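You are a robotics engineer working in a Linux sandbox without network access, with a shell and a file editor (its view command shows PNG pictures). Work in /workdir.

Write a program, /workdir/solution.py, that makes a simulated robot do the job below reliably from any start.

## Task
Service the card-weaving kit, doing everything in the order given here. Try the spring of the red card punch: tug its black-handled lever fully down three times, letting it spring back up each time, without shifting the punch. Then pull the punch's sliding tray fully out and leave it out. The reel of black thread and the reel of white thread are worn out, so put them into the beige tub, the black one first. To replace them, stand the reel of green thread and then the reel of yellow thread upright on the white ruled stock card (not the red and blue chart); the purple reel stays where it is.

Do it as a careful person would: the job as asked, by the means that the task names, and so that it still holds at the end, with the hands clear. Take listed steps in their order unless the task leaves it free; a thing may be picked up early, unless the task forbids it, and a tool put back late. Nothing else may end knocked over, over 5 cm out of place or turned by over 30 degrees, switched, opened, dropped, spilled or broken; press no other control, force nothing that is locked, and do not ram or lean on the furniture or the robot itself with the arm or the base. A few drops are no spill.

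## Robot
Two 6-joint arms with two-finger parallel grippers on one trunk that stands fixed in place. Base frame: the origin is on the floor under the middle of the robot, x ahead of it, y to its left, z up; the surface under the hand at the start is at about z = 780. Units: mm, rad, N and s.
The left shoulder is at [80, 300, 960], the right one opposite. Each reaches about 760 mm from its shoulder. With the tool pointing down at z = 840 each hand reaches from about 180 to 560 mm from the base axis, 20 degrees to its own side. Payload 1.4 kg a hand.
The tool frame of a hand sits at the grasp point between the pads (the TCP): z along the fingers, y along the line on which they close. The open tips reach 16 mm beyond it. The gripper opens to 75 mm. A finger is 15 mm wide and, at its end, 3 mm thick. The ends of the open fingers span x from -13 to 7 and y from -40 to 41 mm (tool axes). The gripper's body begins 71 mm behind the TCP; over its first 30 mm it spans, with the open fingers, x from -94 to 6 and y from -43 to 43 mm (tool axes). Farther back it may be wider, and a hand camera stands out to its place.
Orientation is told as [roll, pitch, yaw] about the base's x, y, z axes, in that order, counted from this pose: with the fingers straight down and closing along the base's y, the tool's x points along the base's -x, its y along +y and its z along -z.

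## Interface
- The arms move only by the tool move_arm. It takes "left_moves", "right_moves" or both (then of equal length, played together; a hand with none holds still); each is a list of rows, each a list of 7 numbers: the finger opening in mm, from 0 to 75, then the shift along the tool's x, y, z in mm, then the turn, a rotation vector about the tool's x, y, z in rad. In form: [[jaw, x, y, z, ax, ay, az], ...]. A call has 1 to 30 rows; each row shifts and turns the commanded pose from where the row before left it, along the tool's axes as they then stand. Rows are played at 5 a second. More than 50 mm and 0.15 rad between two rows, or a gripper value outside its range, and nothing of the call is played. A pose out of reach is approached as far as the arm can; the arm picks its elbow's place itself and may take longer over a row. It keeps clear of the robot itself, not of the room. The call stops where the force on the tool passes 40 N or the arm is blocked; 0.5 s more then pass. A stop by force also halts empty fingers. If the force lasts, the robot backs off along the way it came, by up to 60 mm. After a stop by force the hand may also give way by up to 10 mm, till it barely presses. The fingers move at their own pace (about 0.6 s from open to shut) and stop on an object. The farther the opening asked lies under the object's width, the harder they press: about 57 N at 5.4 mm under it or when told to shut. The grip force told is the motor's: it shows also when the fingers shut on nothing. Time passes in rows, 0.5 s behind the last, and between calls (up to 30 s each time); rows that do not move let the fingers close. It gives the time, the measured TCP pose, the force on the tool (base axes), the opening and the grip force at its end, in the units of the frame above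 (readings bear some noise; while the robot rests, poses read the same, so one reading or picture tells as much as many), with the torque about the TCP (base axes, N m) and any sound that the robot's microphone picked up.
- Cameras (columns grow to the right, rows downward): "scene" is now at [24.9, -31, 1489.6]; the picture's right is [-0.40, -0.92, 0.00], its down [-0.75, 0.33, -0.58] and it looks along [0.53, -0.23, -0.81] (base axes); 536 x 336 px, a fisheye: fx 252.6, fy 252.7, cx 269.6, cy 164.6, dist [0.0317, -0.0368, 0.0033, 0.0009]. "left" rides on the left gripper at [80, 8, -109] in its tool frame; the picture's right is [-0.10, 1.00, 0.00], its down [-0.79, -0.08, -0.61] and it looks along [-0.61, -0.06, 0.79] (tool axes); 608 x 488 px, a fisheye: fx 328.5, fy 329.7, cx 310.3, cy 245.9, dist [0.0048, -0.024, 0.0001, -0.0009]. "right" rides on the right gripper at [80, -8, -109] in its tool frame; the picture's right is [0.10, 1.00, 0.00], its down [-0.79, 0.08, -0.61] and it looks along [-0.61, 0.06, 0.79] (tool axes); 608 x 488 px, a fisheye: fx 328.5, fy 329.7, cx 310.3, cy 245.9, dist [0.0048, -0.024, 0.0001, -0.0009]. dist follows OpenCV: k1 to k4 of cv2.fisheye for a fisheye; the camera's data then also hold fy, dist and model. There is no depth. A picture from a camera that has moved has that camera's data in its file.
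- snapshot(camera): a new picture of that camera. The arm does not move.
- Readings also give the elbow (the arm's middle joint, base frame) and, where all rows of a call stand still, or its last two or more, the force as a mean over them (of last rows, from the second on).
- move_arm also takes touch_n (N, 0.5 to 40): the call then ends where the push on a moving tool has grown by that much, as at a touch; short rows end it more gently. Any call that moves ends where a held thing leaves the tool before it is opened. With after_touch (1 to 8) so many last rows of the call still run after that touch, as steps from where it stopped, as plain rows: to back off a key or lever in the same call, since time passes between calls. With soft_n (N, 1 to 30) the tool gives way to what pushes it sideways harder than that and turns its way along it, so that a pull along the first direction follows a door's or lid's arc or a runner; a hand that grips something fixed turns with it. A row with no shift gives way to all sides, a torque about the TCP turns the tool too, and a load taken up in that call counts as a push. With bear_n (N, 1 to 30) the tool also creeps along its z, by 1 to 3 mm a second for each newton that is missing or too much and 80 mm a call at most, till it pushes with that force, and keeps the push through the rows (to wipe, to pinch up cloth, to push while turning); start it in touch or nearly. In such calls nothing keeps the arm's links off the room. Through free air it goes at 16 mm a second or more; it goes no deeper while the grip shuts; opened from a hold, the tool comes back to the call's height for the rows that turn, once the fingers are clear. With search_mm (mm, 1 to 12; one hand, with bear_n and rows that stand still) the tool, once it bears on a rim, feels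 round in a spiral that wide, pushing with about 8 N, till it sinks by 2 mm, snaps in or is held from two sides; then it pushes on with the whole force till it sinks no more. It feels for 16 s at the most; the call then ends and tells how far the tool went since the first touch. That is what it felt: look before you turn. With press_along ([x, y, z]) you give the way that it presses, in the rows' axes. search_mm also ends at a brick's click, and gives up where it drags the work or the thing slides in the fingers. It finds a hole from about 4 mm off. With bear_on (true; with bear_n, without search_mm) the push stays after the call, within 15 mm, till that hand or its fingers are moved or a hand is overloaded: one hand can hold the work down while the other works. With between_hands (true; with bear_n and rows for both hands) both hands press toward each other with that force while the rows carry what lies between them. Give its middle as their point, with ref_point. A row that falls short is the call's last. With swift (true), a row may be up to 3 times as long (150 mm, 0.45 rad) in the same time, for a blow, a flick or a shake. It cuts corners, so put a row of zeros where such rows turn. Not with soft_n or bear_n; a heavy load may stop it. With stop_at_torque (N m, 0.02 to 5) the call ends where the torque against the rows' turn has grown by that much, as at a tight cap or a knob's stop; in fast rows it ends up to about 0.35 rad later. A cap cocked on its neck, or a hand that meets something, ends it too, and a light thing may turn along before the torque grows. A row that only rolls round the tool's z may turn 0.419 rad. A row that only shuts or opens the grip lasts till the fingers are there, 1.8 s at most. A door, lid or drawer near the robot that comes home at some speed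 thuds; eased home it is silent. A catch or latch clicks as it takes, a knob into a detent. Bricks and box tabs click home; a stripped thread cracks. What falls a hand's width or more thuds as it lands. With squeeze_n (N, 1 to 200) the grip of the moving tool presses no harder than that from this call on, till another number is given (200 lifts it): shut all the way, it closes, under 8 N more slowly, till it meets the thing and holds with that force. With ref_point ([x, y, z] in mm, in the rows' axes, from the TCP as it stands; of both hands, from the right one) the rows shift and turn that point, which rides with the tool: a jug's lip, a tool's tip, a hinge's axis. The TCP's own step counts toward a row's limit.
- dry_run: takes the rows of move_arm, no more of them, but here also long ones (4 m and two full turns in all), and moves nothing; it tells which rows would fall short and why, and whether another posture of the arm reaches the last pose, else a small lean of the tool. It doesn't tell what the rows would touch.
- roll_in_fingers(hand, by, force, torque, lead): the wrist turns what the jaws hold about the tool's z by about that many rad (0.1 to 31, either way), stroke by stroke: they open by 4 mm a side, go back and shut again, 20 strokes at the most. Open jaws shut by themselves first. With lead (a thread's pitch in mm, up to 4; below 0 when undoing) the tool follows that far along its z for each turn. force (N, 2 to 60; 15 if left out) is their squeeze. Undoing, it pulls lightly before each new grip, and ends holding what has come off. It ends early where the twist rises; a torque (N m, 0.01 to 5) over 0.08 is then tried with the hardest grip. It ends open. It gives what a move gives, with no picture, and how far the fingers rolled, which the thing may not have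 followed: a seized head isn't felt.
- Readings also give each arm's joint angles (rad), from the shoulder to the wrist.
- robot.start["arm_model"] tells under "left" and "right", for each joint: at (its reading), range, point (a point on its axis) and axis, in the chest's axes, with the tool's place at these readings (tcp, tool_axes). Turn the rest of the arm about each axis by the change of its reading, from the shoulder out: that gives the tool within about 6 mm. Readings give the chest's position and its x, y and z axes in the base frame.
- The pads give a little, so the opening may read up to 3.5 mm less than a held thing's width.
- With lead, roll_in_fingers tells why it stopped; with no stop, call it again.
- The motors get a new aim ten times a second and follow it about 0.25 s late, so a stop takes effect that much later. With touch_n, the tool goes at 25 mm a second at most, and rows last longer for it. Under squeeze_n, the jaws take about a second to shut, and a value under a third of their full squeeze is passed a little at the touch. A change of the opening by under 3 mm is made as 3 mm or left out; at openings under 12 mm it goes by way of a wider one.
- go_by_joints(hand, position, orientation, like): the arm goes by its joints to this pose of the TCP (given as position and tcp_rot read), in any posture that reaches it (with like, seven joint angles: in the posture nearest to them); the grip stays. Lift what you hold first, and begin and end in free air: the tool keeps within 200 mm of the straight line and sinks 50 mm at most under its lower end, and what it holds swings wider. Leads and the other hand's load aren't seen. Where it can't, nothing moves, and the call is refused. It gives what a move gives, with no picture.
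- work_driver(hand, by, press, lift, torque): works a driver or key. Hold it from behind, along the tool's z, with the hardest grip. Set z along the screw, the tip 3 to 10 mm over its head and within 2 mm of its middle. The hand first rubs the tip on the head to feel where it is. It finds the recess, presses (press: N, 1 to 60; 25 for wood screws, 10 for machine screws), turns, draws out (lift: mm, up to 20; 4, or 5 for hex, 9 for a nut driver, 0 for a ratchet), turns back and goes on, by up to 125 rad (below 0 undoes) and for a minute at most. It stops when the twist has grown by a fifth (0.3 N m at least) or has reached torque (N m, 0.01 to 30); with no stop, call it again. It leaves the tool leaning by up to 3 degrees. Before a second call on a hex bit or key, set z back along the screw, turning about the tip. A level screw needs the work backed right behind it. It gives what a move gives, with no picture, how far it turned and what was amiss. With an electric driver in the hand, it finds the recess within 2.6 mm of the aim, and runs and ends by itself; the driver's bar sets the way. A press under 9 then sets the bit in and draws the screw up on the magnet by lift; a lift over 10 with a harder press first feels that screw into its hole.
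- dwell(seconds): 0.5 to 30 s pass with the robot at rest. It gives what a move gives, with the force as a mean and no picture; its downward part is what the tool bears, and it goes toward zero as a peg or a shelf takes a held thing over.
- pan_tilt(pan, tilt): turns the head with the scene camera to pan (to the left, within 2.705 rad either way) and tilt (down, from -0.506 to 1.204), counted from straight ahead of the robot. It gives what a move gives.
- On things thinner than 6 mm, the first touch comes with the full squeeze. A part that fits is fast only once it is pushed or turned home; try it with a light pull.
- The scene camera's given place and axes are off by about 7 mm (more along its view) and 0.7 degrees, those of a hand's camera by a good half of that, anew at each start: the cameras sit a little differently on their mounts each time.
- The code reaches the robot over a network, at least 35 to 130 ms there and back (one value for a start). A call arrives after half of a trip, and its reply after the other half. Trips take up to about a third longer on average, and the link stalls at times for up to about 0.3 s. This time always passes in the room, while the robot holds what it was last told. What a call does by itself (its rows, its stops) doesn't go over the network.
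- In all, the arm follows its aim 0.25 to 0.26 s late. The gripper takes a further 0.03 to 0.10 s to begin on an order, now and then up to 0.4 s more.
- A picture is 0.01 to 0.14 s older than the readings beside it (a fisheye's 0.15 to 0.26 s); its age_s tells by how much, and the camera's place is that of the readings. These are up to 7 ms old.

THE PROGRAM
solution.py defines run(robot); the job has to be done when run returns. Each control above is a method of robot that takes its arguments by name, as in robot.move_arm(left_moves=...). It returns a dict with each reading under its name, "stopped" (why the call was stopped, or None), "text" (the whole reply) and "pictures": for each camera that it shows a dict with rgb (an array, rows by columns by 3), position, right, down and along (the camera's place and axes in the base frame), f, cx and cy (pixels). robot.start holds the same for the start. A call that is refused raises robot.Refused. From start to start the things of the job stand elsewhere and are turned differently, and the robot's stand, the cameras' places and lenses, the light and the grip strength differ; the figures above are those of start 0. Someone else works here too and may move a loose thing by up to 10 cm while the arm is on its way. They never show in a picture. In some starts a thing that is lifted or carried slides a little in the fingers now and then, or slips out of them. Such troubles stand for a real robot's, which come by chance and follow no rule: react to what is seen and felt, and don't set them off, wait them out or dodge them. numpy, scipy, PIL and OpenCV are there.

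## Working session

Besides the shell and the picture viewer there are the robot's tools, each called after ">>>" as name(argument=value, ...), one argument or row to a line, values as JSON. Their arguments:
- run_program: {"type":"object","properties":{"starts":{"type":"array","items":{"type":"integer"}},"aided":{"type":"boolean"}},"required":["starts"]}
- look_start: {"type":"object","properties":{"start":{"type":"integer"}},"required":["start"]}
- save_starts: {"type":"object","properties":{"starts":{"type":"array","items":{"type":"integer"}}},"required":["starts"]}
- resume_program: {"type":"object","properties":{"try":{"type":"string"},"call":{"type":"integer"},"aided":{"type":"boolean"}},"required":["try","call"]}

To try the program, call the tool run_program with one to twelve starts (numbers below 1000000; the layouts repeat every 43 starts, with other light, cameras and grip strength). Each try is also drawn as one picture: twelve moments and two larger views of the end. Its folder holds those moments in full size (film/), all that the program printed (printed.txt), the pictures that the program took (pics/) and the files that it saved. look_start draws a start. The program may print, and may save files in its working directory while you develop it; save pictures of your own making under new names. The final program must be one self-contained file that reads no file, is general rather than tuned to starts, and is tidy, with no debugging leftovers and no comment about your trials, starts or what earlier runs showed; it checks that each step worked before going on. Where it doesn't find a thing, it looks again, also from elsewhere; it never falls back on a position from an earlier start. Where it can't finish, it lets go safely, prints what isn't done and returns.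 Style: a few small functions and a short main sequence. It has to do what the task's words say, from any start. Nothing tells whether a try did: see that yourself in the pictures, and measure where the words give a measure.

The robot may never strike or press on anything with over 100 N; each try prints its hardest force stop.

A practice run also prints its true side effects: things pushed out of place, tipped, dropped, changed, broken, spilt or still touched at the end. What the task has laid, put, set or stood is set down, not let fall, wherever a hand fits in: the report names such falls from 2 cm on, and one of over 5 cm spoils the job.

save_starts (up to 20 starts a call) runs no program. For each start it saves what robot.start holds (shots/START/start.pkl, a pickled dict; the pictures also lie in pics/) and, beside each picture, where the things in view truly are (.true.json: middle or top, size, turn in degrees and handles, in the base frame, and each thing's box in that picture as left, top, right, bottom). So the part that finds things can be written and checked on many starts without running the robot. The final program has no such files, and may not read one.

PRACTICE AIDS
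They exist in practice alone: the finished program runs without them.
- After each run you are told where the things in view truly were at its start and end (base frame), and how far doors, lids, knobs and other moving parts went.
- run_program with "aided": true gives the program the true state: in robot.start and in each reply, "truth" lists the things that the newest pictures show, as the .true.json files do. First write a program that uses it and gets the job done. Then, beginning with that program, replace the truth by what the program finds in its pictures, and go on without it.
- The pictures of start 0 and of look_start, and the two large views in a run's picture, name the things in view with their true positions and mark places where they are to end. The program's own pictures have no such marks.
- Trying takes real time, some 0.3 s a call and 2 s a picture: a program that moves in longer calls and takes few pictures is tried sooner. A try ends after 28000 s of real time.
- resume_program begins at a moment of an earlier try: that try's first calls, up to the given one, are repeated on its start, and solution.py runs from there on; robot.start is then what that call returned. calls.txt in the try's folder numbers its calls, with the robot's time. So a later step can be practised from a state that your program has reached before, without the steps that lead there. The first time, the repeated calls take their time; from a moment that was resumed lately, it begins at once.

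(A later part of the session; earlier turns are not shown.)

```bash
cd /workdir; cat src/d_hand.py src/e_find.py
```

```text
# ---------------------------------------------------------------- arms

JOINTS = [0, 1, 3, 4, 5, 6]
OPEN, NO_REEL, TOUCH = 75.0, 13.0, 6.5
FINGERTIPS = np.array([[4.3, -39.6, 16.0], [4.3, 39.6, 16.0]])
# Likely size of the errors of: joint readings, arm base (turn, shift), tool length, camera mount (turn, shift).
ERROR_SIZES = np.r_[rad([0.8, 0.4, 0.6, 3.5, 3.5, 3.5]), rad([0.3, 0.4, 0.1]), [25, 15, 8], [2, 2, 4],
                    rad([0.3] * 3), [4] * 3]
SAG, BACKLASH = np.r_[0, rad(0.55), np.zeros(19)], rad(0.14)
STIFFNESS = np.array([1e5, 1e5, 1e5, 1.3e4, 1.3e4, 1.3e4])  # of the joints, N mm per rad
FRICTION = np.array([3.5, 11, 6, 5.5, 5.5, 5]) / 1000  # by how much they trail their aim
LONGEST_LEAD = 0.158  # an aim much farther ahead of a joint counts as a blocked arm


class Hand:
    """One arm: its kinematics, corrected by the errors found from its camera, and its moves."""

    def __init__(self, robot, side):
        start, model = robot.start, robot.start["arm_model"][side]
        chest = rigid(Rotation.from_matrix(np.transpose(start["chest axes"])).as_rotvec(), start["chest position"])
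        self.robot, self.side, self.reading, self.slack = robot, side, start, np.zeros(6)
        self.at, self.limits = np.array(model["at"])[JOINTS], np.array(model["range"])[JOINTS]
        self.limits += [0.06, -0.06]
        self.limits[2, 0] = 0.56  # short of the stretched elbow
        self.points = carry(chest, np.array(model["point"])[JOINTS])
        self.axes = np.array(model["axis"])[JOINTS] @ chest[:3, :3].T
        self.tool_at = chest @ rigid(Rotation.from_matrix(np.transpose(model["tool_axes"])).as_rotvec(), model["tcp"])
        self.mount = np.linalg.inv(self.nominal(self.q)) @ camera_pose(start["pictures"][side])
        self.errors, self.aim = SAG, self.q
        self.jaw, self.tips = OPEN, None
        self.held = self.load = self.way_back = None  # of a reel: its name, its pose in the tool's frame, its old place

    def told(self, name):
        return np.array(self.reading[f"{self.side}_{name}"])

    @property
    def q(self):
        return self.told("joint angles")[JOINTS] + self.slack

    def links(self, q):
        steps = rigid(self.axes * (q - self.at)[..., None], self.points) @ rigid(shift=-self.points)
        return list(itertools.accumulate(np.moveaxis(steps, -3, 0), np.matmul))

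    def nominal(self, q):
        """The tool's pose as the robot reckons it."""
        return self.links(q)[-1] @ self.tool_at

    def base(self):
        return rigid(self.errors[6:9], self.points[0] + self.errors[9:12]) @ rigid(shift=-self.points[0])

    def tool(self, q=None):
        """The tool's true pose."""
        q = self.q if q is None else q
        return self.base() @ self.nominal(q + self.errors[:6]) @ rigid(shift=self.errors[12:15])

    def lens(self):
        """The camera's true pose in the tool's frame."""
        return self.mount @ rigid(self.errors[15:18], self.errors[18:21])

    def heading(self, point):
        return bearing(point - self.points[0])

    def solve(self, poses):
        """Joint readings that give true tool poses (n, 4, 4), and which of them are in reach."""
        goals = np.linalg.inv(self.base()) @ poses @ rigid(shift=-self.errors[12:15])
        q = np.tile(self.at, (len(goals), 1))
        q[:, 0] = self.axes[0, 2] * self.heading(place(goals))
        q[:, 5] = 0
        for _ in range(16):
            links = np.stack(self.links(q + self.errors[:6]), 1)
            now = links[:, -1] @ self.tool_at
            shift, turn = between(now, goals)
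            axes = np.einsum("njab,jb->nja", links[..., :3, :3], self.axes)
            arms = place(now)[:, None] - np.einsum("njab,jb->nja", links[..., :3, :3], self.points) - place(links)
            effect = np.concatenate([np.cross(axes, arms) @ now[:, :3, :3], 200 * axes @ now[:, :3, :3]], 2)
            miss = np.c_[shift, 200 * turn]
            for _ in range(2):  # the second time without the joints that are held by their limits
                step = np.linalg.solve(effect @ effect.swapaxes(1, 2) + 25 * np.eye(6), effect @ miss[..., None])[..., 0]
                effect *= (np.clip(q + step, *self.limits.T) != q)[..., None]
            q = np.clip(q + step / np.maximum(1, np.abs(step).max(1, keepdims=True) / 0.4), *self.limits.T)
        return q, length(miss) < 0.5

    def strain(self, q):
        """The cost of postures near the joints' limits, or near the stretched elbow, where the arm wavers."""
        margin = np.minimum(q - self.limits[:, 0], self.limits[:, 1] - q).min(1)
        return 20 * np.maximum(0.2 - margin, 0) + (np.maximum(0.8 - q[:, 2], 0) / 0.06) ** 2

    def room(self, things, poses):
        """Clearance of the hand, with what it holds, at tool poses."""
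        room = gaps(things, poses, hand_balls(self.jaw)).min(0)
        return room if self.load is None else np.minimum(room, gaps(things, poses @ self.load, REEL_BALLS).min(0))

    def play(self, path, **options):
        """Command a row for each set of joint angles."""
        poses = self.nominal(np.vstack([self.aim, path]))
        rows = np.c_[(np.full(len(path), self.jaw), *between(poses[:-1], poses[1:]))].tolist()
        for first in range(0, len(rows), 30):
            before = self.q
            self.reading = self.robot.move_arm(**{f"{self.side}_moves": rows[first:first + 30]}, **options)
            self.slack[0] = np.clip(self.slack[0] + before[0] - self.q[0], -BACKLASH, BACKLASH)
            if self.reading["stopped"]:
                self.aim = self.q
                raise Failed(f"the {self.side} arm stopped: {self.reading['stopped']}")
        self.aim = np.array(path[-1])

    def settle(self):
        """Forget an aim that the arm is plainly not following; the robot resets it where it falls short."""
        if np.abs(self.aim - self.q).max() > 0.035:
            self.aim = self.q

    def glide(self, way, pace=40.0, rest=0):
        """Ease through joint waypoints at up to pace mm a row, then rest for some rows."""
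        way = np.vstack([self.aim, way])
        fine = np.vstack([np.linspace(a, b, 10, endpoint=False) for a, b in zip(way, way[1:])] + [way[-1]])
        poses = self.nominal(fine)
        shift, turn = between(poses[:-1], poses[1:])
        done = np.r_[0, np.cumsum(np.maximum(length(shift), 320 * length(turn)) + 1e-6)]
        count = int(done[-1] / pace) + 3
        stops = np.cumsum(np.minimum(np.minimum(np.arange(count), np.arange(count)[::-1]) + 1, 3))
        stops = np.r_[stops / stops[-1], np.ones(rest)] * done[-1]
        self.play(np.transpose([np.interp(stops, done, joint) for joint in fine.T]))

    def steer(self, pose, within=np.inf):
        """Make a short move to a tool pose, then take up what friction leaves till the hand is within so many mm."""
        q = self.solve(pose[None])[0][0]
        for _ in range(7):
            self.settle()
            self.glide([self.aim + q - self.q], pace=12, rest=2)
            shift, turn = between(self.tool(), self.tool(q))
            if length(shift) < within and length(turn) < within / 60 or self.borne() > TOUCH:
                break

    def follow(self, path, within):
        """Come down a path, most exactly at its end. Returns whether it got there without bearing on something."""
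        for left, pose in zip(range(len(path), 0, -1), path):
            self.steer(pose, within * min(left, 3))
            if self.borne() > TOUCH:
                return False
        return True

    def haul(self, pose, force, direction, point=(0, 0, 0)):
        """Draw what is gripped to a pose, with a force that acts at a point of the tool's frame.

        Returns how many N it lacked in a direction.
        """
        q, point = self.solve(pose[None])[0][0], rigid(shift=point)
        levers = place((self.tool(q + 1e-4 * np.eye(6)) - self.tool(q)) @ point) / 1e-4
        lead = q - self.q + levers @ force / STIFFNESS + FRICTION * np.tanh((q - self.q) / 0.01)
        self.glide([self.q + lead / max(1, np.abs(lead).max() / LONGEST_LEAD)], 12)
        return place((pose - self.tool()) @ point) @ direction / ((levers @ direction) ** 2 / STIFFNESS).sum()

    def borne(self):
        return self.told("wrist_force")[2]

    def grip(self, jaw, force=30):
        """Set the fingers; returns their opening."""
        self.jaw = min(float(jaw), OPEN)
        self.play([self.aim] * 5, squeeze_n=force)
        return self.width()

    def width(self):
        return float(self.told("gripper_width"))

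    def check_load(self):
        if self.held and self.width() < NO_REEL:
            raise Failed(f"the {self.held} reel has left the fingers")

    def view(self):
        """A picture from the hand at rest."""
        self.reading = self.robot.dwell(seconds=0.5)
        view = View(self.robot.snapshot(camera=self.side)["pictures"][self.side])
        view.hand, view.q, view.pose = self, self.q, self.tool() @ self.lens()
        for part in hand_parts(self.width()):
            view.paint(view.free, carry(self.tool(), part), 0, 4)
        view.free[int(view.pixels(carry(self.tool(), np.array([[6.0, 0, -72]])))[0, 1]):] = 0
        return view


def calibrate(hand, views, ties):
    """Fit the arm's errors so that its views agree on the table's grain and show the fingertips where they are.

    The hand is turned by some degrees from how it is read, but its place at the start is read well.
    """
    own = [v for v in views if v.hand is hand]
    ties = [tie for tie in ties if hand in (tie[0].hand, tie[1].hand)]

    def misfits(scaled):
        hand.errors = SAG + scaled * ERROR_SIZES
        for view, pose in zip(own, hand.tool(np.array([v.q for v in own])) @ hand.lens()):
            view.pose = pose
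        parts = [np.zeros((0, 2))]
        for a, b, rays_a, rays_b in ties:
            here, there = on_table(a.pose, rays_a), on_table(b.pose, rays_b)
            spread = 0.008 * (length(here - place(a.pose)) + length(there - place(b.pose)))
            parts.append((here - there)[:, :2] / spread[:, None])
        tips = [] if hand.tips is None else 2 * (own[0].pixels(FINGERTIPS, hand.lens()) - hand.tips).ravel()
        return np.vstack(parts), np.r_[scaled, tips, place(hand.tool(hand.at) - hand.tool_at) / 3]

    scaled = (hand.errors - SAG) / ERROR_SIZES
    for outlier in (8, 4, 2, 1, 1, 1):
        apart, rest = misfits(scaled)
        weight = 1 / (1 + (length(apart)[:, None] / outlier) ** 2)
        slopes = [np.r_[(weight * (a - apart)).ravel(), r - rest] / 0.01
                  for a, r in map(misfits, scaled + 0.01 * np.eye(len(scaled)))]
        scaled = scaled - np.linalg.lstsq(np.transpose(slopes), np.r_[(weight * apart).ravel(), rest], rcond=None)[0]
    misfits(scaled)


# ---------------------------------------------------------------- finding things

def outline(half_x, half_y, z, count=5):
    """Points along a rectangle's edges and their outward directions."""
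    along = np.linspace(-0.9, 0.9, count)
    points = np.vstack([grid([-1, 1], along, [1]), grid(along, [-1, 1], [1])])
    return points * (half_x, half_y, z), np.trunc(points) * (1, 1, 0)


def rings(*sizes, count=12):
    """Points on circles (radius, z) and their outward directions."""
    return np.vstack([ring(*size, count) for size in sizes]), np.tile(ring(1, 0, count), (len(sizes), 1))


def reel_pattern(colour, flange="white"):
    ends = np.repeat([Z, -Z], 8, 0)
    face, out = rings((9, REEL_HALF), (9, -REEL_HALF), count=8)
    return [(flange, face, ends), ("brighter", face - 8.2 * out, ends, face - 1.5 * out),
            (colour, *rings((12.3, -12), (12.3, 0), (12.3, 12))),
            ("brighter", np.vstack([face + 6.5 * out, face - 7 * out]), np.vstack([ends, ends]),
             np.vstack([face + 3.5 * out, face - 4 * out]))]


def fallen_pattern(colour):
    """A reel that shows its side more than its ends, with a dark groove between the thread and each flange."""
    def pair(radius, z):
        return rings((radius, z), (radius, -z))[0]

    out, ends = rings((1, 0), (1, 0))[1], np.repeat([Z, -Z], 12, 0)
    banks = [pair(14, 19.5), pair(12.3, 11.5)] if colour == "pale" else [pair(14, 19.5)]
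    return [(colour, pair(12.3, 8), out),
            ("pale", np.vstack([pair(14, 19.5), pair(9, REEL_HALF)]), np.vstack([out, ends])),
            ("edge", np.vstack([pair(14.5, 9), pair(16, 19.5)]), np.vstack([out, out]),
             np.vstack([pair(10.3, 9), pair(11.5, 19.5)])),
            *[("groove", pair(12.6, 15.5), out - 0.5 * ends, bank) for bank in banks]]


def vessel_pattern(colour, rim, height, *walls):
    lip, out = rings((rim, height), count=48)
    wall, facing = rings(*walls)
    return [(colour, wall - 3 * facing, 0.5 * Z - facing), ("not " + colour, (lip + 6 * out)[::2], -out[::2]),
            (colour, wall, facing + 0.3 * Z), ("rim", lip + 2 * out, Z, lip - 1.5 * out)]


def tub_pattern():
    wall, facing = rings((57, 68), (54, 45))
    smooth = ("smooth", np.vstack([wall - 3 * facing, wall]), np.vstack([0.5 * Z - facing, facing - 0.1 * Z]))
    return vessel_pattern("beige", 62, 95, (60, 85), (57, 62)) + [smooth]


def card_pattern():
    edge, out = outline(63.5, 38, 0)
    return [("white", grid([-45, 0, 45], [-22, 22], [0]), Z), ("not white", edge + 10 * out, Z),
            ("white", edge - 8 * out, Z), ("brighter", edge + 2 * out, Z, edge - 2 * out)]


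def punch_pattern():
    bed, out = outline(75, 55, 15)
    top, free = outline(71, 52, 60)[0] + 75 * X, out[:, 0] < 1
    bed, side, up = bed[free] - 75 * X, out[free], np.tile(Z, (len(top), 1))
    return [("red", np.vstack([grid([-125, -50], [-35, 35], [15]), grid([25, 80], [-35, 35], [60])]), Z),
            ("not red", np.vstack([bed + 18 * side, (top + 18 * out)[out[:, 0] > -1]]), Z),
            ("red", np.vstack([bed - 13 * Z, bed - 3 * side, top - 3 * out]),
             np.vstack([side + 0.4 * Z, up[free], up])),
            ("not red", np.vstack([bed + 2 * side, bed + 2 * side - 15 * Z]), np.vstack([-side, side]) + 0.4 * Z),
            ("black", TAB + grid([-3], [-12, 0, 12], [-8, 0, 8]), Z - X)]


# Terms: (what is expected, at which points, facing which way[, points to compare them with]).
PATTERNS = {
    "punch": punch_pattern(),
    "lever": [("dark", grid(np.linspace(-180, -130, 6), [-10, 0, 10], [-6, 0, 6]), -X),
              ("not dark", grid([-180, -165], [-10, 0, 10], [-17, -13, 13, 17]), -X)],
    "tray": [("dark", np.vstack([grid([-3], [-14, 0, 14], [-12, 0, 10]), grid([1], [-14, 0, 14], [13])]), Z - X),
             ("not dark", np.vstack([grid([-3], [-20, 20], [-9, 0, 9]), grid([-4], [-10, 0, 10], [-18]),
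                                     grid([5], [-10, 0, 10], [16])]), Z - X)],
    "tub": tub_pattern(),
    "dish": vessel_pattern("grey", 47.5, 33, (46, 28), (43, 20)),
    "card": card_pattern(),
    **{name: reel_pattern("grey" if name == "white" else name) for name in REELS},
    # Milder patterns for things whose place is about known: the tray may be out, a reel in shade.
    "known punch": punch_pattern()[1:-1],
    **{"known " + name: reel_pattern("pale" if name == "white" else name, "pale") for name in REELS},
    **{"fallen " + name: fallen_pattern("pale" if name == "white" else name) for name in REELS},
}


def contrast(kind, outer, inner):
    """How clearly pairs of tones (poses, pairs, 4) show a bright inner side, a groove, any edge, or a rim."""
    if kind == "brighter":
        return np.tanh(2 * np.maximum(inner - outer, 0)[..., 0])
    if kind == "groove":
        return np.tanh(6 * (inner - outer)[..., 0])
    if kind == "edge":
        return np.tanh(length((inner - outer) * (4, 8, 8, 0))) ** 2
    across, along = (length((inner - other) * (6, 15, 15, 0)) for other in (outer, np.roll(inner, 1, 1)))
    return np.tanh(np.maximum(across - 2 * along, 0))


def agreement(views, poses, unseen, kind, points, facing, others=None):
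    """How well the views bear out one term of a pattern at each pose, from 0 to 1; unseen where it is hidden."""
    total, seen = np.full(len(poses), 0.08 * unseen), np.full(len(poses), 0.08)
    facing, size = np.broadcast_to(facing, points.shape), length(points).max()
    for view in views:
        offset = place(view.pose) - place(poses)
        near = np.flatnonzero((length(offset) < 2 * view.range) & (size - offset @ view.pose[:3, 2] > 0.6 * length(offset)))
        for part in np.array_split(near, len(near) // 8000 + 1) if len(near) else ():
            eye, here = np.einsum("na,nab->nb", offset[part], poses[part, :3, :3]), carry(poses[part], points)
            if others is None:
                value = view.read(view.match(kind.split()[-1]), here)
                value = 1 - value if kind.startswith("not") else value
            else:
                value = contrast(kind, view.read(view.tones, here), view.read(view.tones, carry(poses[part], others)))
            distance = length(eye[:, None] - points)
            slant = (eye @ facing.T - (points * facing).sum(1)) / distance
            weight = (np.abs(slant) < 0.3 if kind == "edge" else slant > 0.25) & np.isfinite(value)
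            if view.depth is not None:
                weight &= distance < view.read(view.depth, here)
            weight = weight / (0.5 + np.square(np.square(distance / view.range)))
            total[part] += (weight * np.nan_to_num(value)).mean(1)
            seen[part] += weight.mean(1)
    return np.maximum(total / seen, 0)


def rate(name, views, poses, unseen):
    """The poses that best fit a thing's pattern, best first, and their scores; poor ones drop out term by term."""
    terms = np.zeros((len(poses), 0))
    for term in PATTERNS[name]:
        terms = np.c_[terms, agreement(views, poses, unseen, *term)]
        scores = np.exp(np.log(terms + 0.1).mean(1)) - 0.1
        best = np.argsort(-scores)[:max(300, len(poses) // 6)]
        poses, terms, scores = poses[best], terms[best], scores[best]
    return poses, np.minimum(scores, terms.min(1) + 0.3)


def best(name, views, poses, unseen=0.25):
    poses, scores = rate(name, views, poses, unseen)
    return poses[0], scores[0]


def fit(name, views, poses, turn, shift, known=False):
    """The best pose near the given ones, and its score; turn and shift are the first steps about the base's axes.

    A known pose is held to where the views tell little, and what is hidden of it counts less against it.
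    """
    dice, points, first = np.random.default_rng(0), PATTERNS[name][0][1], poses[0]
    loyalty, unseen = (0.004, 0.5) if known else (0, 0.25)
    for size in 0.7 ** np.arange(8):
        poses, scores = rate(name, views, poses, unseen)
        drift = length(carry(poses - first, points)).mean(1) if loyalty else 0
        order = np.argsort(loyalty * drift - scores)[:int(40 * size) + 6]
        pose, score = poses[order[0]], scores[order[0]]
        seeds, steps = poses[order[np.arange(200) % len(order)]], size * dice.normal(size=(2, 200, 3))
        tries = rigid(steps[0] * turn, place(seeds) + steps[1] * shift) @ rigid(shift=-place(seeds)) @ seeds
        poses = np.vstack([poses[order], tries])
    mistaken = name in REELS and any(best(other, views, pose[None], unseen)[1] > score + 0.01 for other in REELS)
    return pose, 0.0 if mistaken else score
```

```bash
cd /workdir; cat src/f_bench.py
```

```text
# ---------------------------------------------------------------- the bench: what is where, and how to get there

GUESS, FOUND, LIKELY, SURE = 0.4, 0.55, 0.6, 0.65  # scores of a fit
LEVEL = X + Y
FLIP = about(X, np.pi)
# For the search of each thing: the grid's step and the turns that look different.
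SEARCHES = {"punch": (16, np.arange(40) * np.pi / 20), "card": (12, np.arange(12) * np.pi / 12),
            "dish": (6, [0]), "tub": (10, [0]), **dict.fromkeys(REELS, (4, [0]))}
# Views that calibrate a hand: heading in the sweep, tilt, yaw, lean (degrees), reach and height over the table.
SURVEY = [(-32, 8, 10, 0, 330, 200), (-24, 32, 30, -12, 520, 190), (-12, 12, -35, 14, 390, 170),
          (0, 0, 50, 0, 280, 170), (2, 34, -10, 0, 540, 180), (14, 14, 30, -16, 400, 200),
          (24, 30, -35, 12, 490, 200), (32, 6, -15, 0, 330, 190)]
YAWS = rad(np.arange(0, 360, 10))


def upright(reel):
    return reel[2, 2] > 0.97


def facing(reel, direction):
    """A reel's pose, flipped if its z is against a direction."""
    return reel if reel[:3, 2] @ direction > 0 else reel @ FLIP


def resting(tilts, count):
    """Poses of a reel on the ground, tilted by so many degrees in count directions."""
    yaw, tilt = grid(np.arange(count) * 2 * np.pi / count, rad(tilts)).T
    height = REEL_RADIUS * np.sin(tilt) + REEL_HALF * np.abs(np.cos(tilt))
    return rigid(np.outer(yaw, Z), np.outer(height, Z)) @ about(Y, tilt)


def spread(spots, turns):
    return (rigid(shift=spots)[:, None] @ turns).reshape(-1, 4, 4)


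def whole(name):
    return "punch" if name in ("lever", "tray") else name


def way_in(goals, rise, slant, pitch=0.0, steps=4):
    """Paths (n, steps, 4, 4) that come down by rise to goal poses, from slant back and tilted further by pitch.

    They begin a little nearer to the robot, since the arm reaches less far higher up.
    """
    share, back, away = np.linspace(1, 0, steps)[:, None], np.cross(Z, goals[:, :3, 1]), place(goals) * LEVEL
    shift = share[..., None] * rise * (Z + np.reshape(slant, (-1, 1)) * back - 0.1 * away / length(away)[:, None])
    return (rigid(shift=shift) @ goals @ about(Y, -share * pitch)).swapaxes(0, 1)


class Bench:
    """Both hands, their views so far, and the poses of the things."""

    def __init__(self, robot):
        self.robot, self.things, self.views, self.ties = robot, {}, [], []
        self.hands = [Hand(robot, side) for side in ("right", "left")]
        self.working, self.tugs, self.pulled, self.blanks = None, 0, 0.0, []
        self.upset, self.placed = set(), set()  # reels that may have fallen over, and those that were set down

    def nearest(self, point, hands=None):
        return min(hands or self.hands, key=lambda hand: length(point - hand.points[0]))

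    def within(self, name, points):
        """Whether points lie over the inside of the tub or the dish."""
        if name not in self.things:
            return np.zeros(np.shape(points)[:-1], bool)
        return length((points - place(self.things[name]))[..., :2]) < {"tub": 55, "dish": 42}[name]

    def floor(self, points):
        return TABLE + 4 * (self.within("tub", points) | self.within("dish", points))

    def binned(self, name):
        return name in REELS and name in self.things and self.within("tub", place(self.things[name]))

    def note(self, name, pose):
        """Take down a thing's new pose; its parts and what is in it go along."""
        for reel in filter(self.binned, REELS if name == "tub" else ()):
            self.things[reel] = rigid(shift=place(pose - self.things[name])) @ self.things[reel]
        self.things[name] = pose
        if name == "punch":
            self.things.update(lever=pose @ lever_frame(0), tray=pose @ rigid(shift=TAB - self.pulled * X))

    def slide_tray(self, pulled):
        self.pulled = pulled
        self.note("punch", self.things["punch"])

    def vacant(self, name, spots):
        """The spots that no other thing of the same kind takes up."""
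        kind, room = (REELS, 24) if name in REELS else (("tub", "dish", "card"), 70)
        for other in without(self.things, name).keys() & kind:
            spots = spots[length((spots - place(self.things[other]))[:, :2]) > room]
        return spots[~self.barren(name, spots)]

    def barren(self, name, points):
        """Whether the fingers have twice found no reel at points where it seemed to be."""
        blanks = np.reshape([spot for key, spot in self.blanks if key == name], (-1, 3))
        return (length((points[..., None, :] - blanks)[..., :2]) < 22).sum(-1) >= 2

    def search(self, name, views, middle=None):
        """The best pose of a thing in views, around a point or anywhere in reach, and its score."""
        step, turns = SEARCHES[name]
        if middle is None:
            spots = grid(np.arange(-200, 950, step), np.arange(-1100, 1100, step), [TABLE])
            reach = np.min([length((spots - hand.points[0])[:, :2]) for hand in self.hands], 0)
            shown = np.any([length(spots - place(view.pose)) < 1.6 * view.range for view in views], 0)
            spots = spots[(reach > 200) & (reach < 780) & shown]
        else:
            far = 180 if name in self.upset else 130
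            spots = grid(*(np.arange(m - far, m + far, step) for m in middle[:2]), [TABLE])
        spots = self.vacant(name, spots)
        if name in REELS:
            return self.search_reel(name, views, spots, name)
        pattern = "known punch" if name == "punch" and self.pulled else name
        return fit(pattern, views, spread(spots, about(Z, np.array(turns))), 0.08 * Z * (len(turns) > 1), step / 2 * LEVEL)

    def search_reel(self, name, views, spots, standing):
        """Look at spots for a reel that stands, by the pattern named, or else lies or leans on a vessel's wall."""
        spots = spots * LEVEL + np.outer(self.floor(spots), Z)
        found = [fit(standing, views, spread(spots, resting([0], 1)), 0, 2 * LEVEL)]
        if found[0][1] < SURE and name in self.upset:
            lying = spread(spots, np.vstack([resting([90], 24)[:12], resting([180], 1)]))
            leaning = spread(spots[spots[:, 2] > TABLE], resting([25, 45, 65], 16))
            for pattern, poses, turn, shift, handicap in (("fallen ", lying, 0.08 * Z, 2 * LEVEL, 0.04),
                                                          ("fallen ", leaning, 0.12, 2, 0.05),
                                                          ("known ", leaning, 0.12, 2, 0.08)):
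                if len(poses):
                    pose, score = fit(pattern + name, views, poses, turn, shift)
                    found.append((pose, score - handicap))  # so many poses fit more easily by chance
        return max(found, key=lambda each: each[1])

    def obstacles(self, name, view):
        """A view with what the other things, and a reel in the hand, hide of a thing."""
        things = without(self.things, whole(name))
        if view.hand.held:
            things[view.hand.held] = view.hand.tool(view.q) @ view.hand.load
        return view.behind(things)

    def fallen(self, name):
        return name in REELS and not upright(self.things[name])

    def refit(self, name, views):
        """The best pose of a known thing about its place, its score, and the score of the old pose."""
        old, fallen = self.things[name][None], self.fallen(name)
        pattern = ("fallen " if fallen else "known " if name in ("punch", *REELS) else "") + name
        turn = 0.03 * Z * (fallen or name in ("punch", "card"))
        return (*fit(pattern, views, old, turn, 4 * LEVEL, known=True), best(pattern, views, old, 0.5)[1])

    def update(self, name, view):
        """Find a known thing again, at its place or else around it. Returns whether it was found."""
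        old, views = self.things[name], [self.obstacles(name, view)]
        if name in SEARCHES:
            pose, score, _ = self.refit(name, views)
            score *= not self.barren(name, place(pose))
            if self.fallen(name) or score < SURE:
                other, better = self.search(name, views, place(old))
                if better > max(SURE, score + (0.04 if self.fallen(name) else 0.15)):
                    pose, score = facing(other, old[:3, 2]) if abs(other[2, 2]) < 0.9 else other, better
        else:
            across = Z if name == "lever" else Y
            pose, score = best(name, views, old @ rigid(shift=np.outer(np.arange(-10, 10, 0.5), across)))
        if score >= FOUND:
            self.note(name, pose)
        return score >= FOUND

    def seems_moved(self, name, view):
        """Check on a thing in passing. A small shift is taken down; a large one wants a proper look."""
        views = [self.obstacles(name, view)]
        pose, score, old_score = self.refit(name, views)
        if score >= max(FOUND, old_score) + 0.1:
            self.note(name, pose)
        return score < 0.49 and self.search(name, views, place(self.things[name]))[1] > LIKELY

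    def look_in_tub(self, name, view):
        """See where a reel that is in the tub has come to rest."""
        spots = carry(self.things["tub"], grid(*[np.arange(-39, 40, 3)] * 2, [4]))
        spots = self.vacant(name, spots[length(spots - place(self.things["tub"])) < 39])
        pose, score = self.search_reel(name, [self.obstacles(name, view)], spots, "known " + name)
        if score >= FOUND:
            self.note(name, pose)
        return score >= FOUND

    def sight(self, name, eyes, point):
        """Clearance of the lines of sight from camera places to a point of a thing."""
        line = rigid(shift=point + np.linspace(0.1, 0.9, 15)[:, None, None] * (eyes - point)).reshape(-1, 4, 4)
        return gaps(without(self.things, name), line, np.zeros((1, 4)))[1:].min(0, initial=99).reshape(15, -1).min(0)

    def look(self, hand):
        """Take a view and tie it to the earlier ones by the table's grain."""
        view = hand.view()
        view.find_grain()
        for other in sorted(self.views, key=lambda v: length(place(v.pose) - place(view.pose)))[:6]:
            shared = shared_grain(view, other)
            if shared:
                self.ties.append((view, other, *shared))
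        self.views.append(view)
        if hand.tips is not None:
            calibrate(hand, self.views, self.ties)
        view.find_tones(300)
        return view

    def forget(self):
        """Free the memory of the views so far; only their grain is still of use."""
        for view in self.views:
            view.tones = view.matches = None

    def in_plain_view(self, name, view):
        point, eye = place(self.things[name]) + 20 * Z, place(view.pose)
        return (np.isfinite(view.read(view.tones, point[None, None])).all() and length(point - eye) < 400
                and (name == "punch" or self.sight(name, eye[None], point)[0] > 8))

    def refresh(self, hand, wanted):
        """Look, and bring the wanted thing and those in plain view up to date. Returns those that are amiss."""
        view, amiss, before = self.look(hand), [], dict(self.things)
        hand.check_load()
        for name in [name for name in (*SEARCHES, "lever", "tray") if name in self.things]:
            if name == wanted:
                amiss += [name] * (not self.update(name, view))
            elif self.binned(name):
                if wanted == "tub":
                    self.look_in_tub(name, view)
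            elif name in SEARCHES and self.in_plain_view(name, view) and self.seems_moved(name, view):
                amiss.append(name)
        shift = place(self.things[wanted] - before[wanted])
        for name, old in before.items():  # a small shift is the hand's own error, which holds for the neighbours too
            if self.things[name] is old and length(shift) < 8 and length(place(old - before[wanted])) < 70:
                self.things[name] = rigid(shift=shift) @ old
        return amiss

    def choose(self, hands, paths, costs, jaw, things, room=12.0, loads=None):
        """Cost, hand and index of the cheapest path of tool poses (n, steps, 4, 4), given reach and clearance.

        loads: the pose in the tool's frame of the reel that is carried along each path.
        """
        least, balls, goals = (np.inf, None, None), hand_balls(jaw), paths[:, -1]
        for hand in hands:
            swing = np.abs(wrap(bearing(goals[:, :3, 1]) - np.pi / 2 - hand.heading(place(goals))))
            own = np.where(swing < 2.3, costs + 2 * swing + length(place(goals) - hand.points[0]) / 200, np.inf)
            for batch in np.array_split(np.argsort(own), len(own) // 400 + 1):
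                worst = np.zeros((len(batch), 2))
                for step in range(paths.shape[1])[::-1]:
                    batch, worst = (each[own[batch] + worst.sum(1) < least[0]] for each in (batch, worst))
                    if not len(batch):
                        break
                    q, reached = hand.solve(paths[batch, step])
                    batch, worst, q = batch[reached], worst[reached], q[reached]
                    cost = crowding(gaps(things, paths[batch, step], balls), room)
                    if loads is not None:
                        clear = gaps(without(things, "gripped"), paths[batch, step] @ loads[batch], REEL_BALLS)
                        cost += crowding(clear[1:] + 2, 9)
                    worst = np.maximum(worst, np.c_[cost, hand.strain(q)])
                total = own[batch] + worst.sum(1)
                if (total < least[0]).any():
                    least = total.min(), hand, batch[total.argmin()]
        if least[1] is None:
            raise Failed("no clear way within reach")
        return least

    def travel(self, hand, pose, pace=40.0):
        """Go to a tool pose by the joints, in an arch that clears the known things and, by its height, moved ones."""
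        if self.working not in (None, hand):
            self.park(self.working)
        self.working = hand
        hand.settle()
        along = np.linspace(0, 1, 25)[:, None]
        line = hand.aim + along * (hand.solve(pose[None])[0][0] - hand.aim)
        arches = grid([0], -np.arange(0, 0.7, 0.06), [0, 0.25], [0], [0], [0])
        ways = np.clip(line + arches[:, None] * np.sin(np.pi * along) ** 0.5, *hand.limits.T)
        poses, points = hand.tool(ways.reshape(-1, 6)), place(hand.tool(line))
        lack = np.zeros(len(ways))
        height = 45 if hand.held in ("green", "yellow") else 118  # low for a reel that is not to topple if it slips
        for things, wanted, climb in ((self.things, 28, 0.3), ({}, height, 1.2)):
            room = hand.room(things, poses).reshape(len(ways), -1)
            wanted = np.minimum(wanted, np.minimum(room[0, 0] + climb * length(points - points[0]),
                                                   room[0, -1] + climb * length(points - points[-1])))
            lack += np.maximum(wanted - 2 - room, 0).max(1) * (1 if things else 0.1)
        hand.glide(ways[lack.argmin(), 1:], pace)

    def around(self, hand, heading, reach, height):
        """A pose in the arm's own polar terms."""
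        return rigid(heading * Z, [*hand.points[0, :2], TABLE + height]) @ rigid(shift=reach * X)

    def park(self, hand):
        self.working = None
        self.travel(hand, self.around(hand, rad(25) * np.sign(hand.points[0, 1]), 250, 210) @ attitude(0, rad(5)))
        self.working = None

    def survey(self, hand):
        """Sweep the table with a hand's camera, and calibrate the hand on those views."""
        punch, outward, views = self.things["punch"], np.sign(hand.points[0, 1]), []
        middle = outward * np.clip(outward * (hand.heading(place(punch)) + bearing(punch[:3, 0])) / 2, -0.35, 1.0)
        for heading, tilt, yaw, lean, reach, height in SURVEY:
            pose = self.around(hand, middle + rad(heading), reach, height) @ attitude(rad(yaw), rad(tilt), rad(lean))
            while hand.room(self.things, pose[None])[0] < 55:
                pose = rigid(shift=10 * Z - 10 * about(Z, middle + rad(heading))[:3, 0]) @ pose
            self.travel(hand, pose)
            views.append(self.look(hand))
        hand.tips = np.array([find_fingertip(views, uv) for uv in views[0].pixels(FINGERTIPS, hand.lens())])
        calibrate(hand, self.views, self.ties)

    def view_point(self, hands, name, point, side, slant=0.2):
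        """Bring a hand's camera to where it sees a point, from the side and slant asked if it can. Returns the hand."""
        yaw, tilt, distance = grid(YAWS, rad(np.arange(0, 56, 5)), [155, 210]).T
        poses = rigid(shift=point) @ attitude(yaw, tilt) @ rigid(shift=np.outer(distance, (0.1, 0, -1)))
        hidden = np.maximum(15 - self.sight(name, place(poses @ hands[0].lens()), point), 0)
        costs = 8 * np.abs(tilt - slant) + 8 * np.abs(wrap(yaw - self.nearest(point, hands).heading(point) - side))
        _, hand, index = self.choose(hands, poses[:, None], costs + distance / 50 + 2 * hidden, OPEN, self.things, room=50)
        self.travel(hand, poses[index])
        return hand

    def peer(self, name):
        """Look for a reel straight down into the tub; rolled sideways, a hand gets its camera over a far one too."""
        tub = place(self.things["tub"])
        hand = self.nearest(tub)
        tilt, roll, back = grid(rad(np.arange(25, 56, 5)), rad([-110, -90, 90, 110]), np.arange(0, 121, 15)).T
        turns = attitude(hand.heading(tub), tilt) @ about(Z, roll)
        eyes = carry(rigid(hand.heading(tub) * Z, tub), 270 * Z - np.outer(back, X))
        poses = rigid(shift=eyes - place(turns @ hand.lens())) @ turns
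        _, _, index = self.choose([hand], poses[:, None], 10 * tilt + (back / 25) ** 2, OPEN, self.things, room=40)
        self.travel(hand, poses[index])
        return self.look_in_tub(name, self.look(hand))

    def find_top(self, name):
        """Look at one end of a fallen reel, to tell by the hole which end is its top."""
        point = place(self.things[name])
        hand = self.nearest(point)
        axis = facing(self.things[name], hand.points[0] - point)[:3, 2]
        side, slant = (0, 0.2) if axis[2] > 0.7 else (wrap(bearing(-axis) - hand.heading(point)), 0.7)
        if name in self.refresh(self.view_point(self.hands, name, point, side, slant), name):
            raise Failed(f"the {name} reel is not where it seemed to be")
        view = self.views[-1]
        reel = facing(self.things[name], place(view.pose) - point)
        end = view.read(view.tones, carry(reel, grid(range(-5, 6), range(-5, 6), [REEL_HALF]))[None])[..., 0]
        self.things[name] = reel if np.median(end) - end.min() > 0.24 else reel @ FLIP

    def inspect(self, name):
        """Look at a thing afresh; if it is not about its old place, from other sides and then all over."""
        part, name, first = name, whole(name), len(self.views)
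        hands = [hand for hand in self.hands if hand.held] or self.hands
        for side in (0, 0.8, -0.8):
            hand = self.view_point(hands, part, place(self.things[part]) + 15 * Z, side)
            if name not in self.refresh(hand, name):
                return
            if side and self.locate(name, self.views[first:], place(self.things[name])):
                return
            if side:
                self.upset.add(name)
        self.hunt(name, hands, first)

    def locate(self, name, views, middle=None, least=LIKELY):
        """Search for a thing in several views. Returns whether it was found."""
        pose, score = self.search(name, views, middle)
        if score >= least:
            self.note(name, pose)
        return score >= least

    def hunt(self, name, hands, first):
        """Sweep all that the hands reach for a thing. A reel that was lost and shows nowhere may be in the tub."""
        for hand in hands:
            for heading in rad(np.array([45, 20, -5, -30, -55, -80])) * -np.sign(hand.points[0, 1]):
                for reach in (420, 600):
                    with contextlib.suppress(Failed):
                        self.view_point([hand], name, place(self.around(hand, heading, reach, 40)), 0)
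                    self.look(hand)
                if self.locate(name, self.views[-4:]):
                    return
        lost = name in REELS and name in self.things
        if not (lost and (self.binned(name) or self.peer(name)) or self.locate(name, self.views[first:], least=FOUND)):
            raise Failed(f"the {name} {'reel ' * (name in REELS)}is nowhere to be seen")

    def glance(self, pan):
        """A view from the head."""
        self.robot.pan_tilt(pan=pan, tilt=0.9)
        self.robot.dwell(seconds=0.5)
        view = View(self.robot.snapshot(camera="scene")["pictures"]["scene"])
        view.find_tones(900)
        return view

    def explore(self):
        """Find the punch from the head, then calibrate both hands and find everything with them."""
        for hand in self.hands:
            hand.glide(hand.solve((rigid(shift=[-30, 0, 70]) @ hand.tool())[None])[0])
            self.park(hand)
        views = [self.glance(pan) for pan in (0, -0.7)]
        if not (self.locate("punch", views)
                or self.locate("punch", views + [self.glance(pan) for pan in (-1.4, 0.7, 1.4)], least=GUESS)):
            raise Failed("the punch is nowhere to be seen")
        for hand in self.hands:
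            self.survey(hand)
        self.hands = [hand for hand in self.hands if sum(tie[0].hand is hand for tie in self.ties) >= 6]
        if not self.hands:
            raise Failed("the table's grain is too faint to steer by")
        for name in SEARCHES:
            middle = place(self.things[name]) if name in self.things else None
            if not self.locate(name, self.views, middle) and name != "purple":
                self.hunt(name, self.hands, 0)

    def approach(self, name, plan):
        """Hover at the start of a planned path till a look shows nothing moved. Returns the hand and the path."""
        checked = set()
        for _ in range(6):
            hand, path, jaw = plan()
            before = dict(self.things)
            self.travel(hand, path[0], 25 if hand.held else 40)
            if not hand.held:
                hand.grip(jaw)
            hand.steer(path[0], 5)
            amiss = {whole(key) for key in self.refresh(hand, name) if key == name or key not in checked}
            for key in sorted(amiss):
                self.inspect(key)
            checked |= amiss
            if not amiss and all(length(carry(self.things[key] - before[key], 20 * np.eye(3))).max() < 8 for key in before):
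                return hand, rigid(shift=place(self.things[name] - before[name])) @ path
        raise Failed(f"could not get over the {name}")

    def withdraw(self, hand):
        """Back a hand out of wherever it is, by the clearest way up."""
        rise = 120 if self.within("tub", place(hand.tool())) else 50
        slant, pitch = grid([0, 0.15, 0.3, 0.6, 1.5], [0, 0.2]).T
        ways = way_in(np.tile(hand.tool(), (len(slant), 1, 1)), rise, slant, pitch, 6)[:, -2::-1]
        poses = ways.reshape(-1, 4, 4)
        room = np.where(hand.solve(poses)[1], np.minimum(hand.room(self.things, poses), 15), -20)
        for pose in ways[room.reshape(len(ways), -1).sum(1).argmax()]:
            hand.steer(pose)
```

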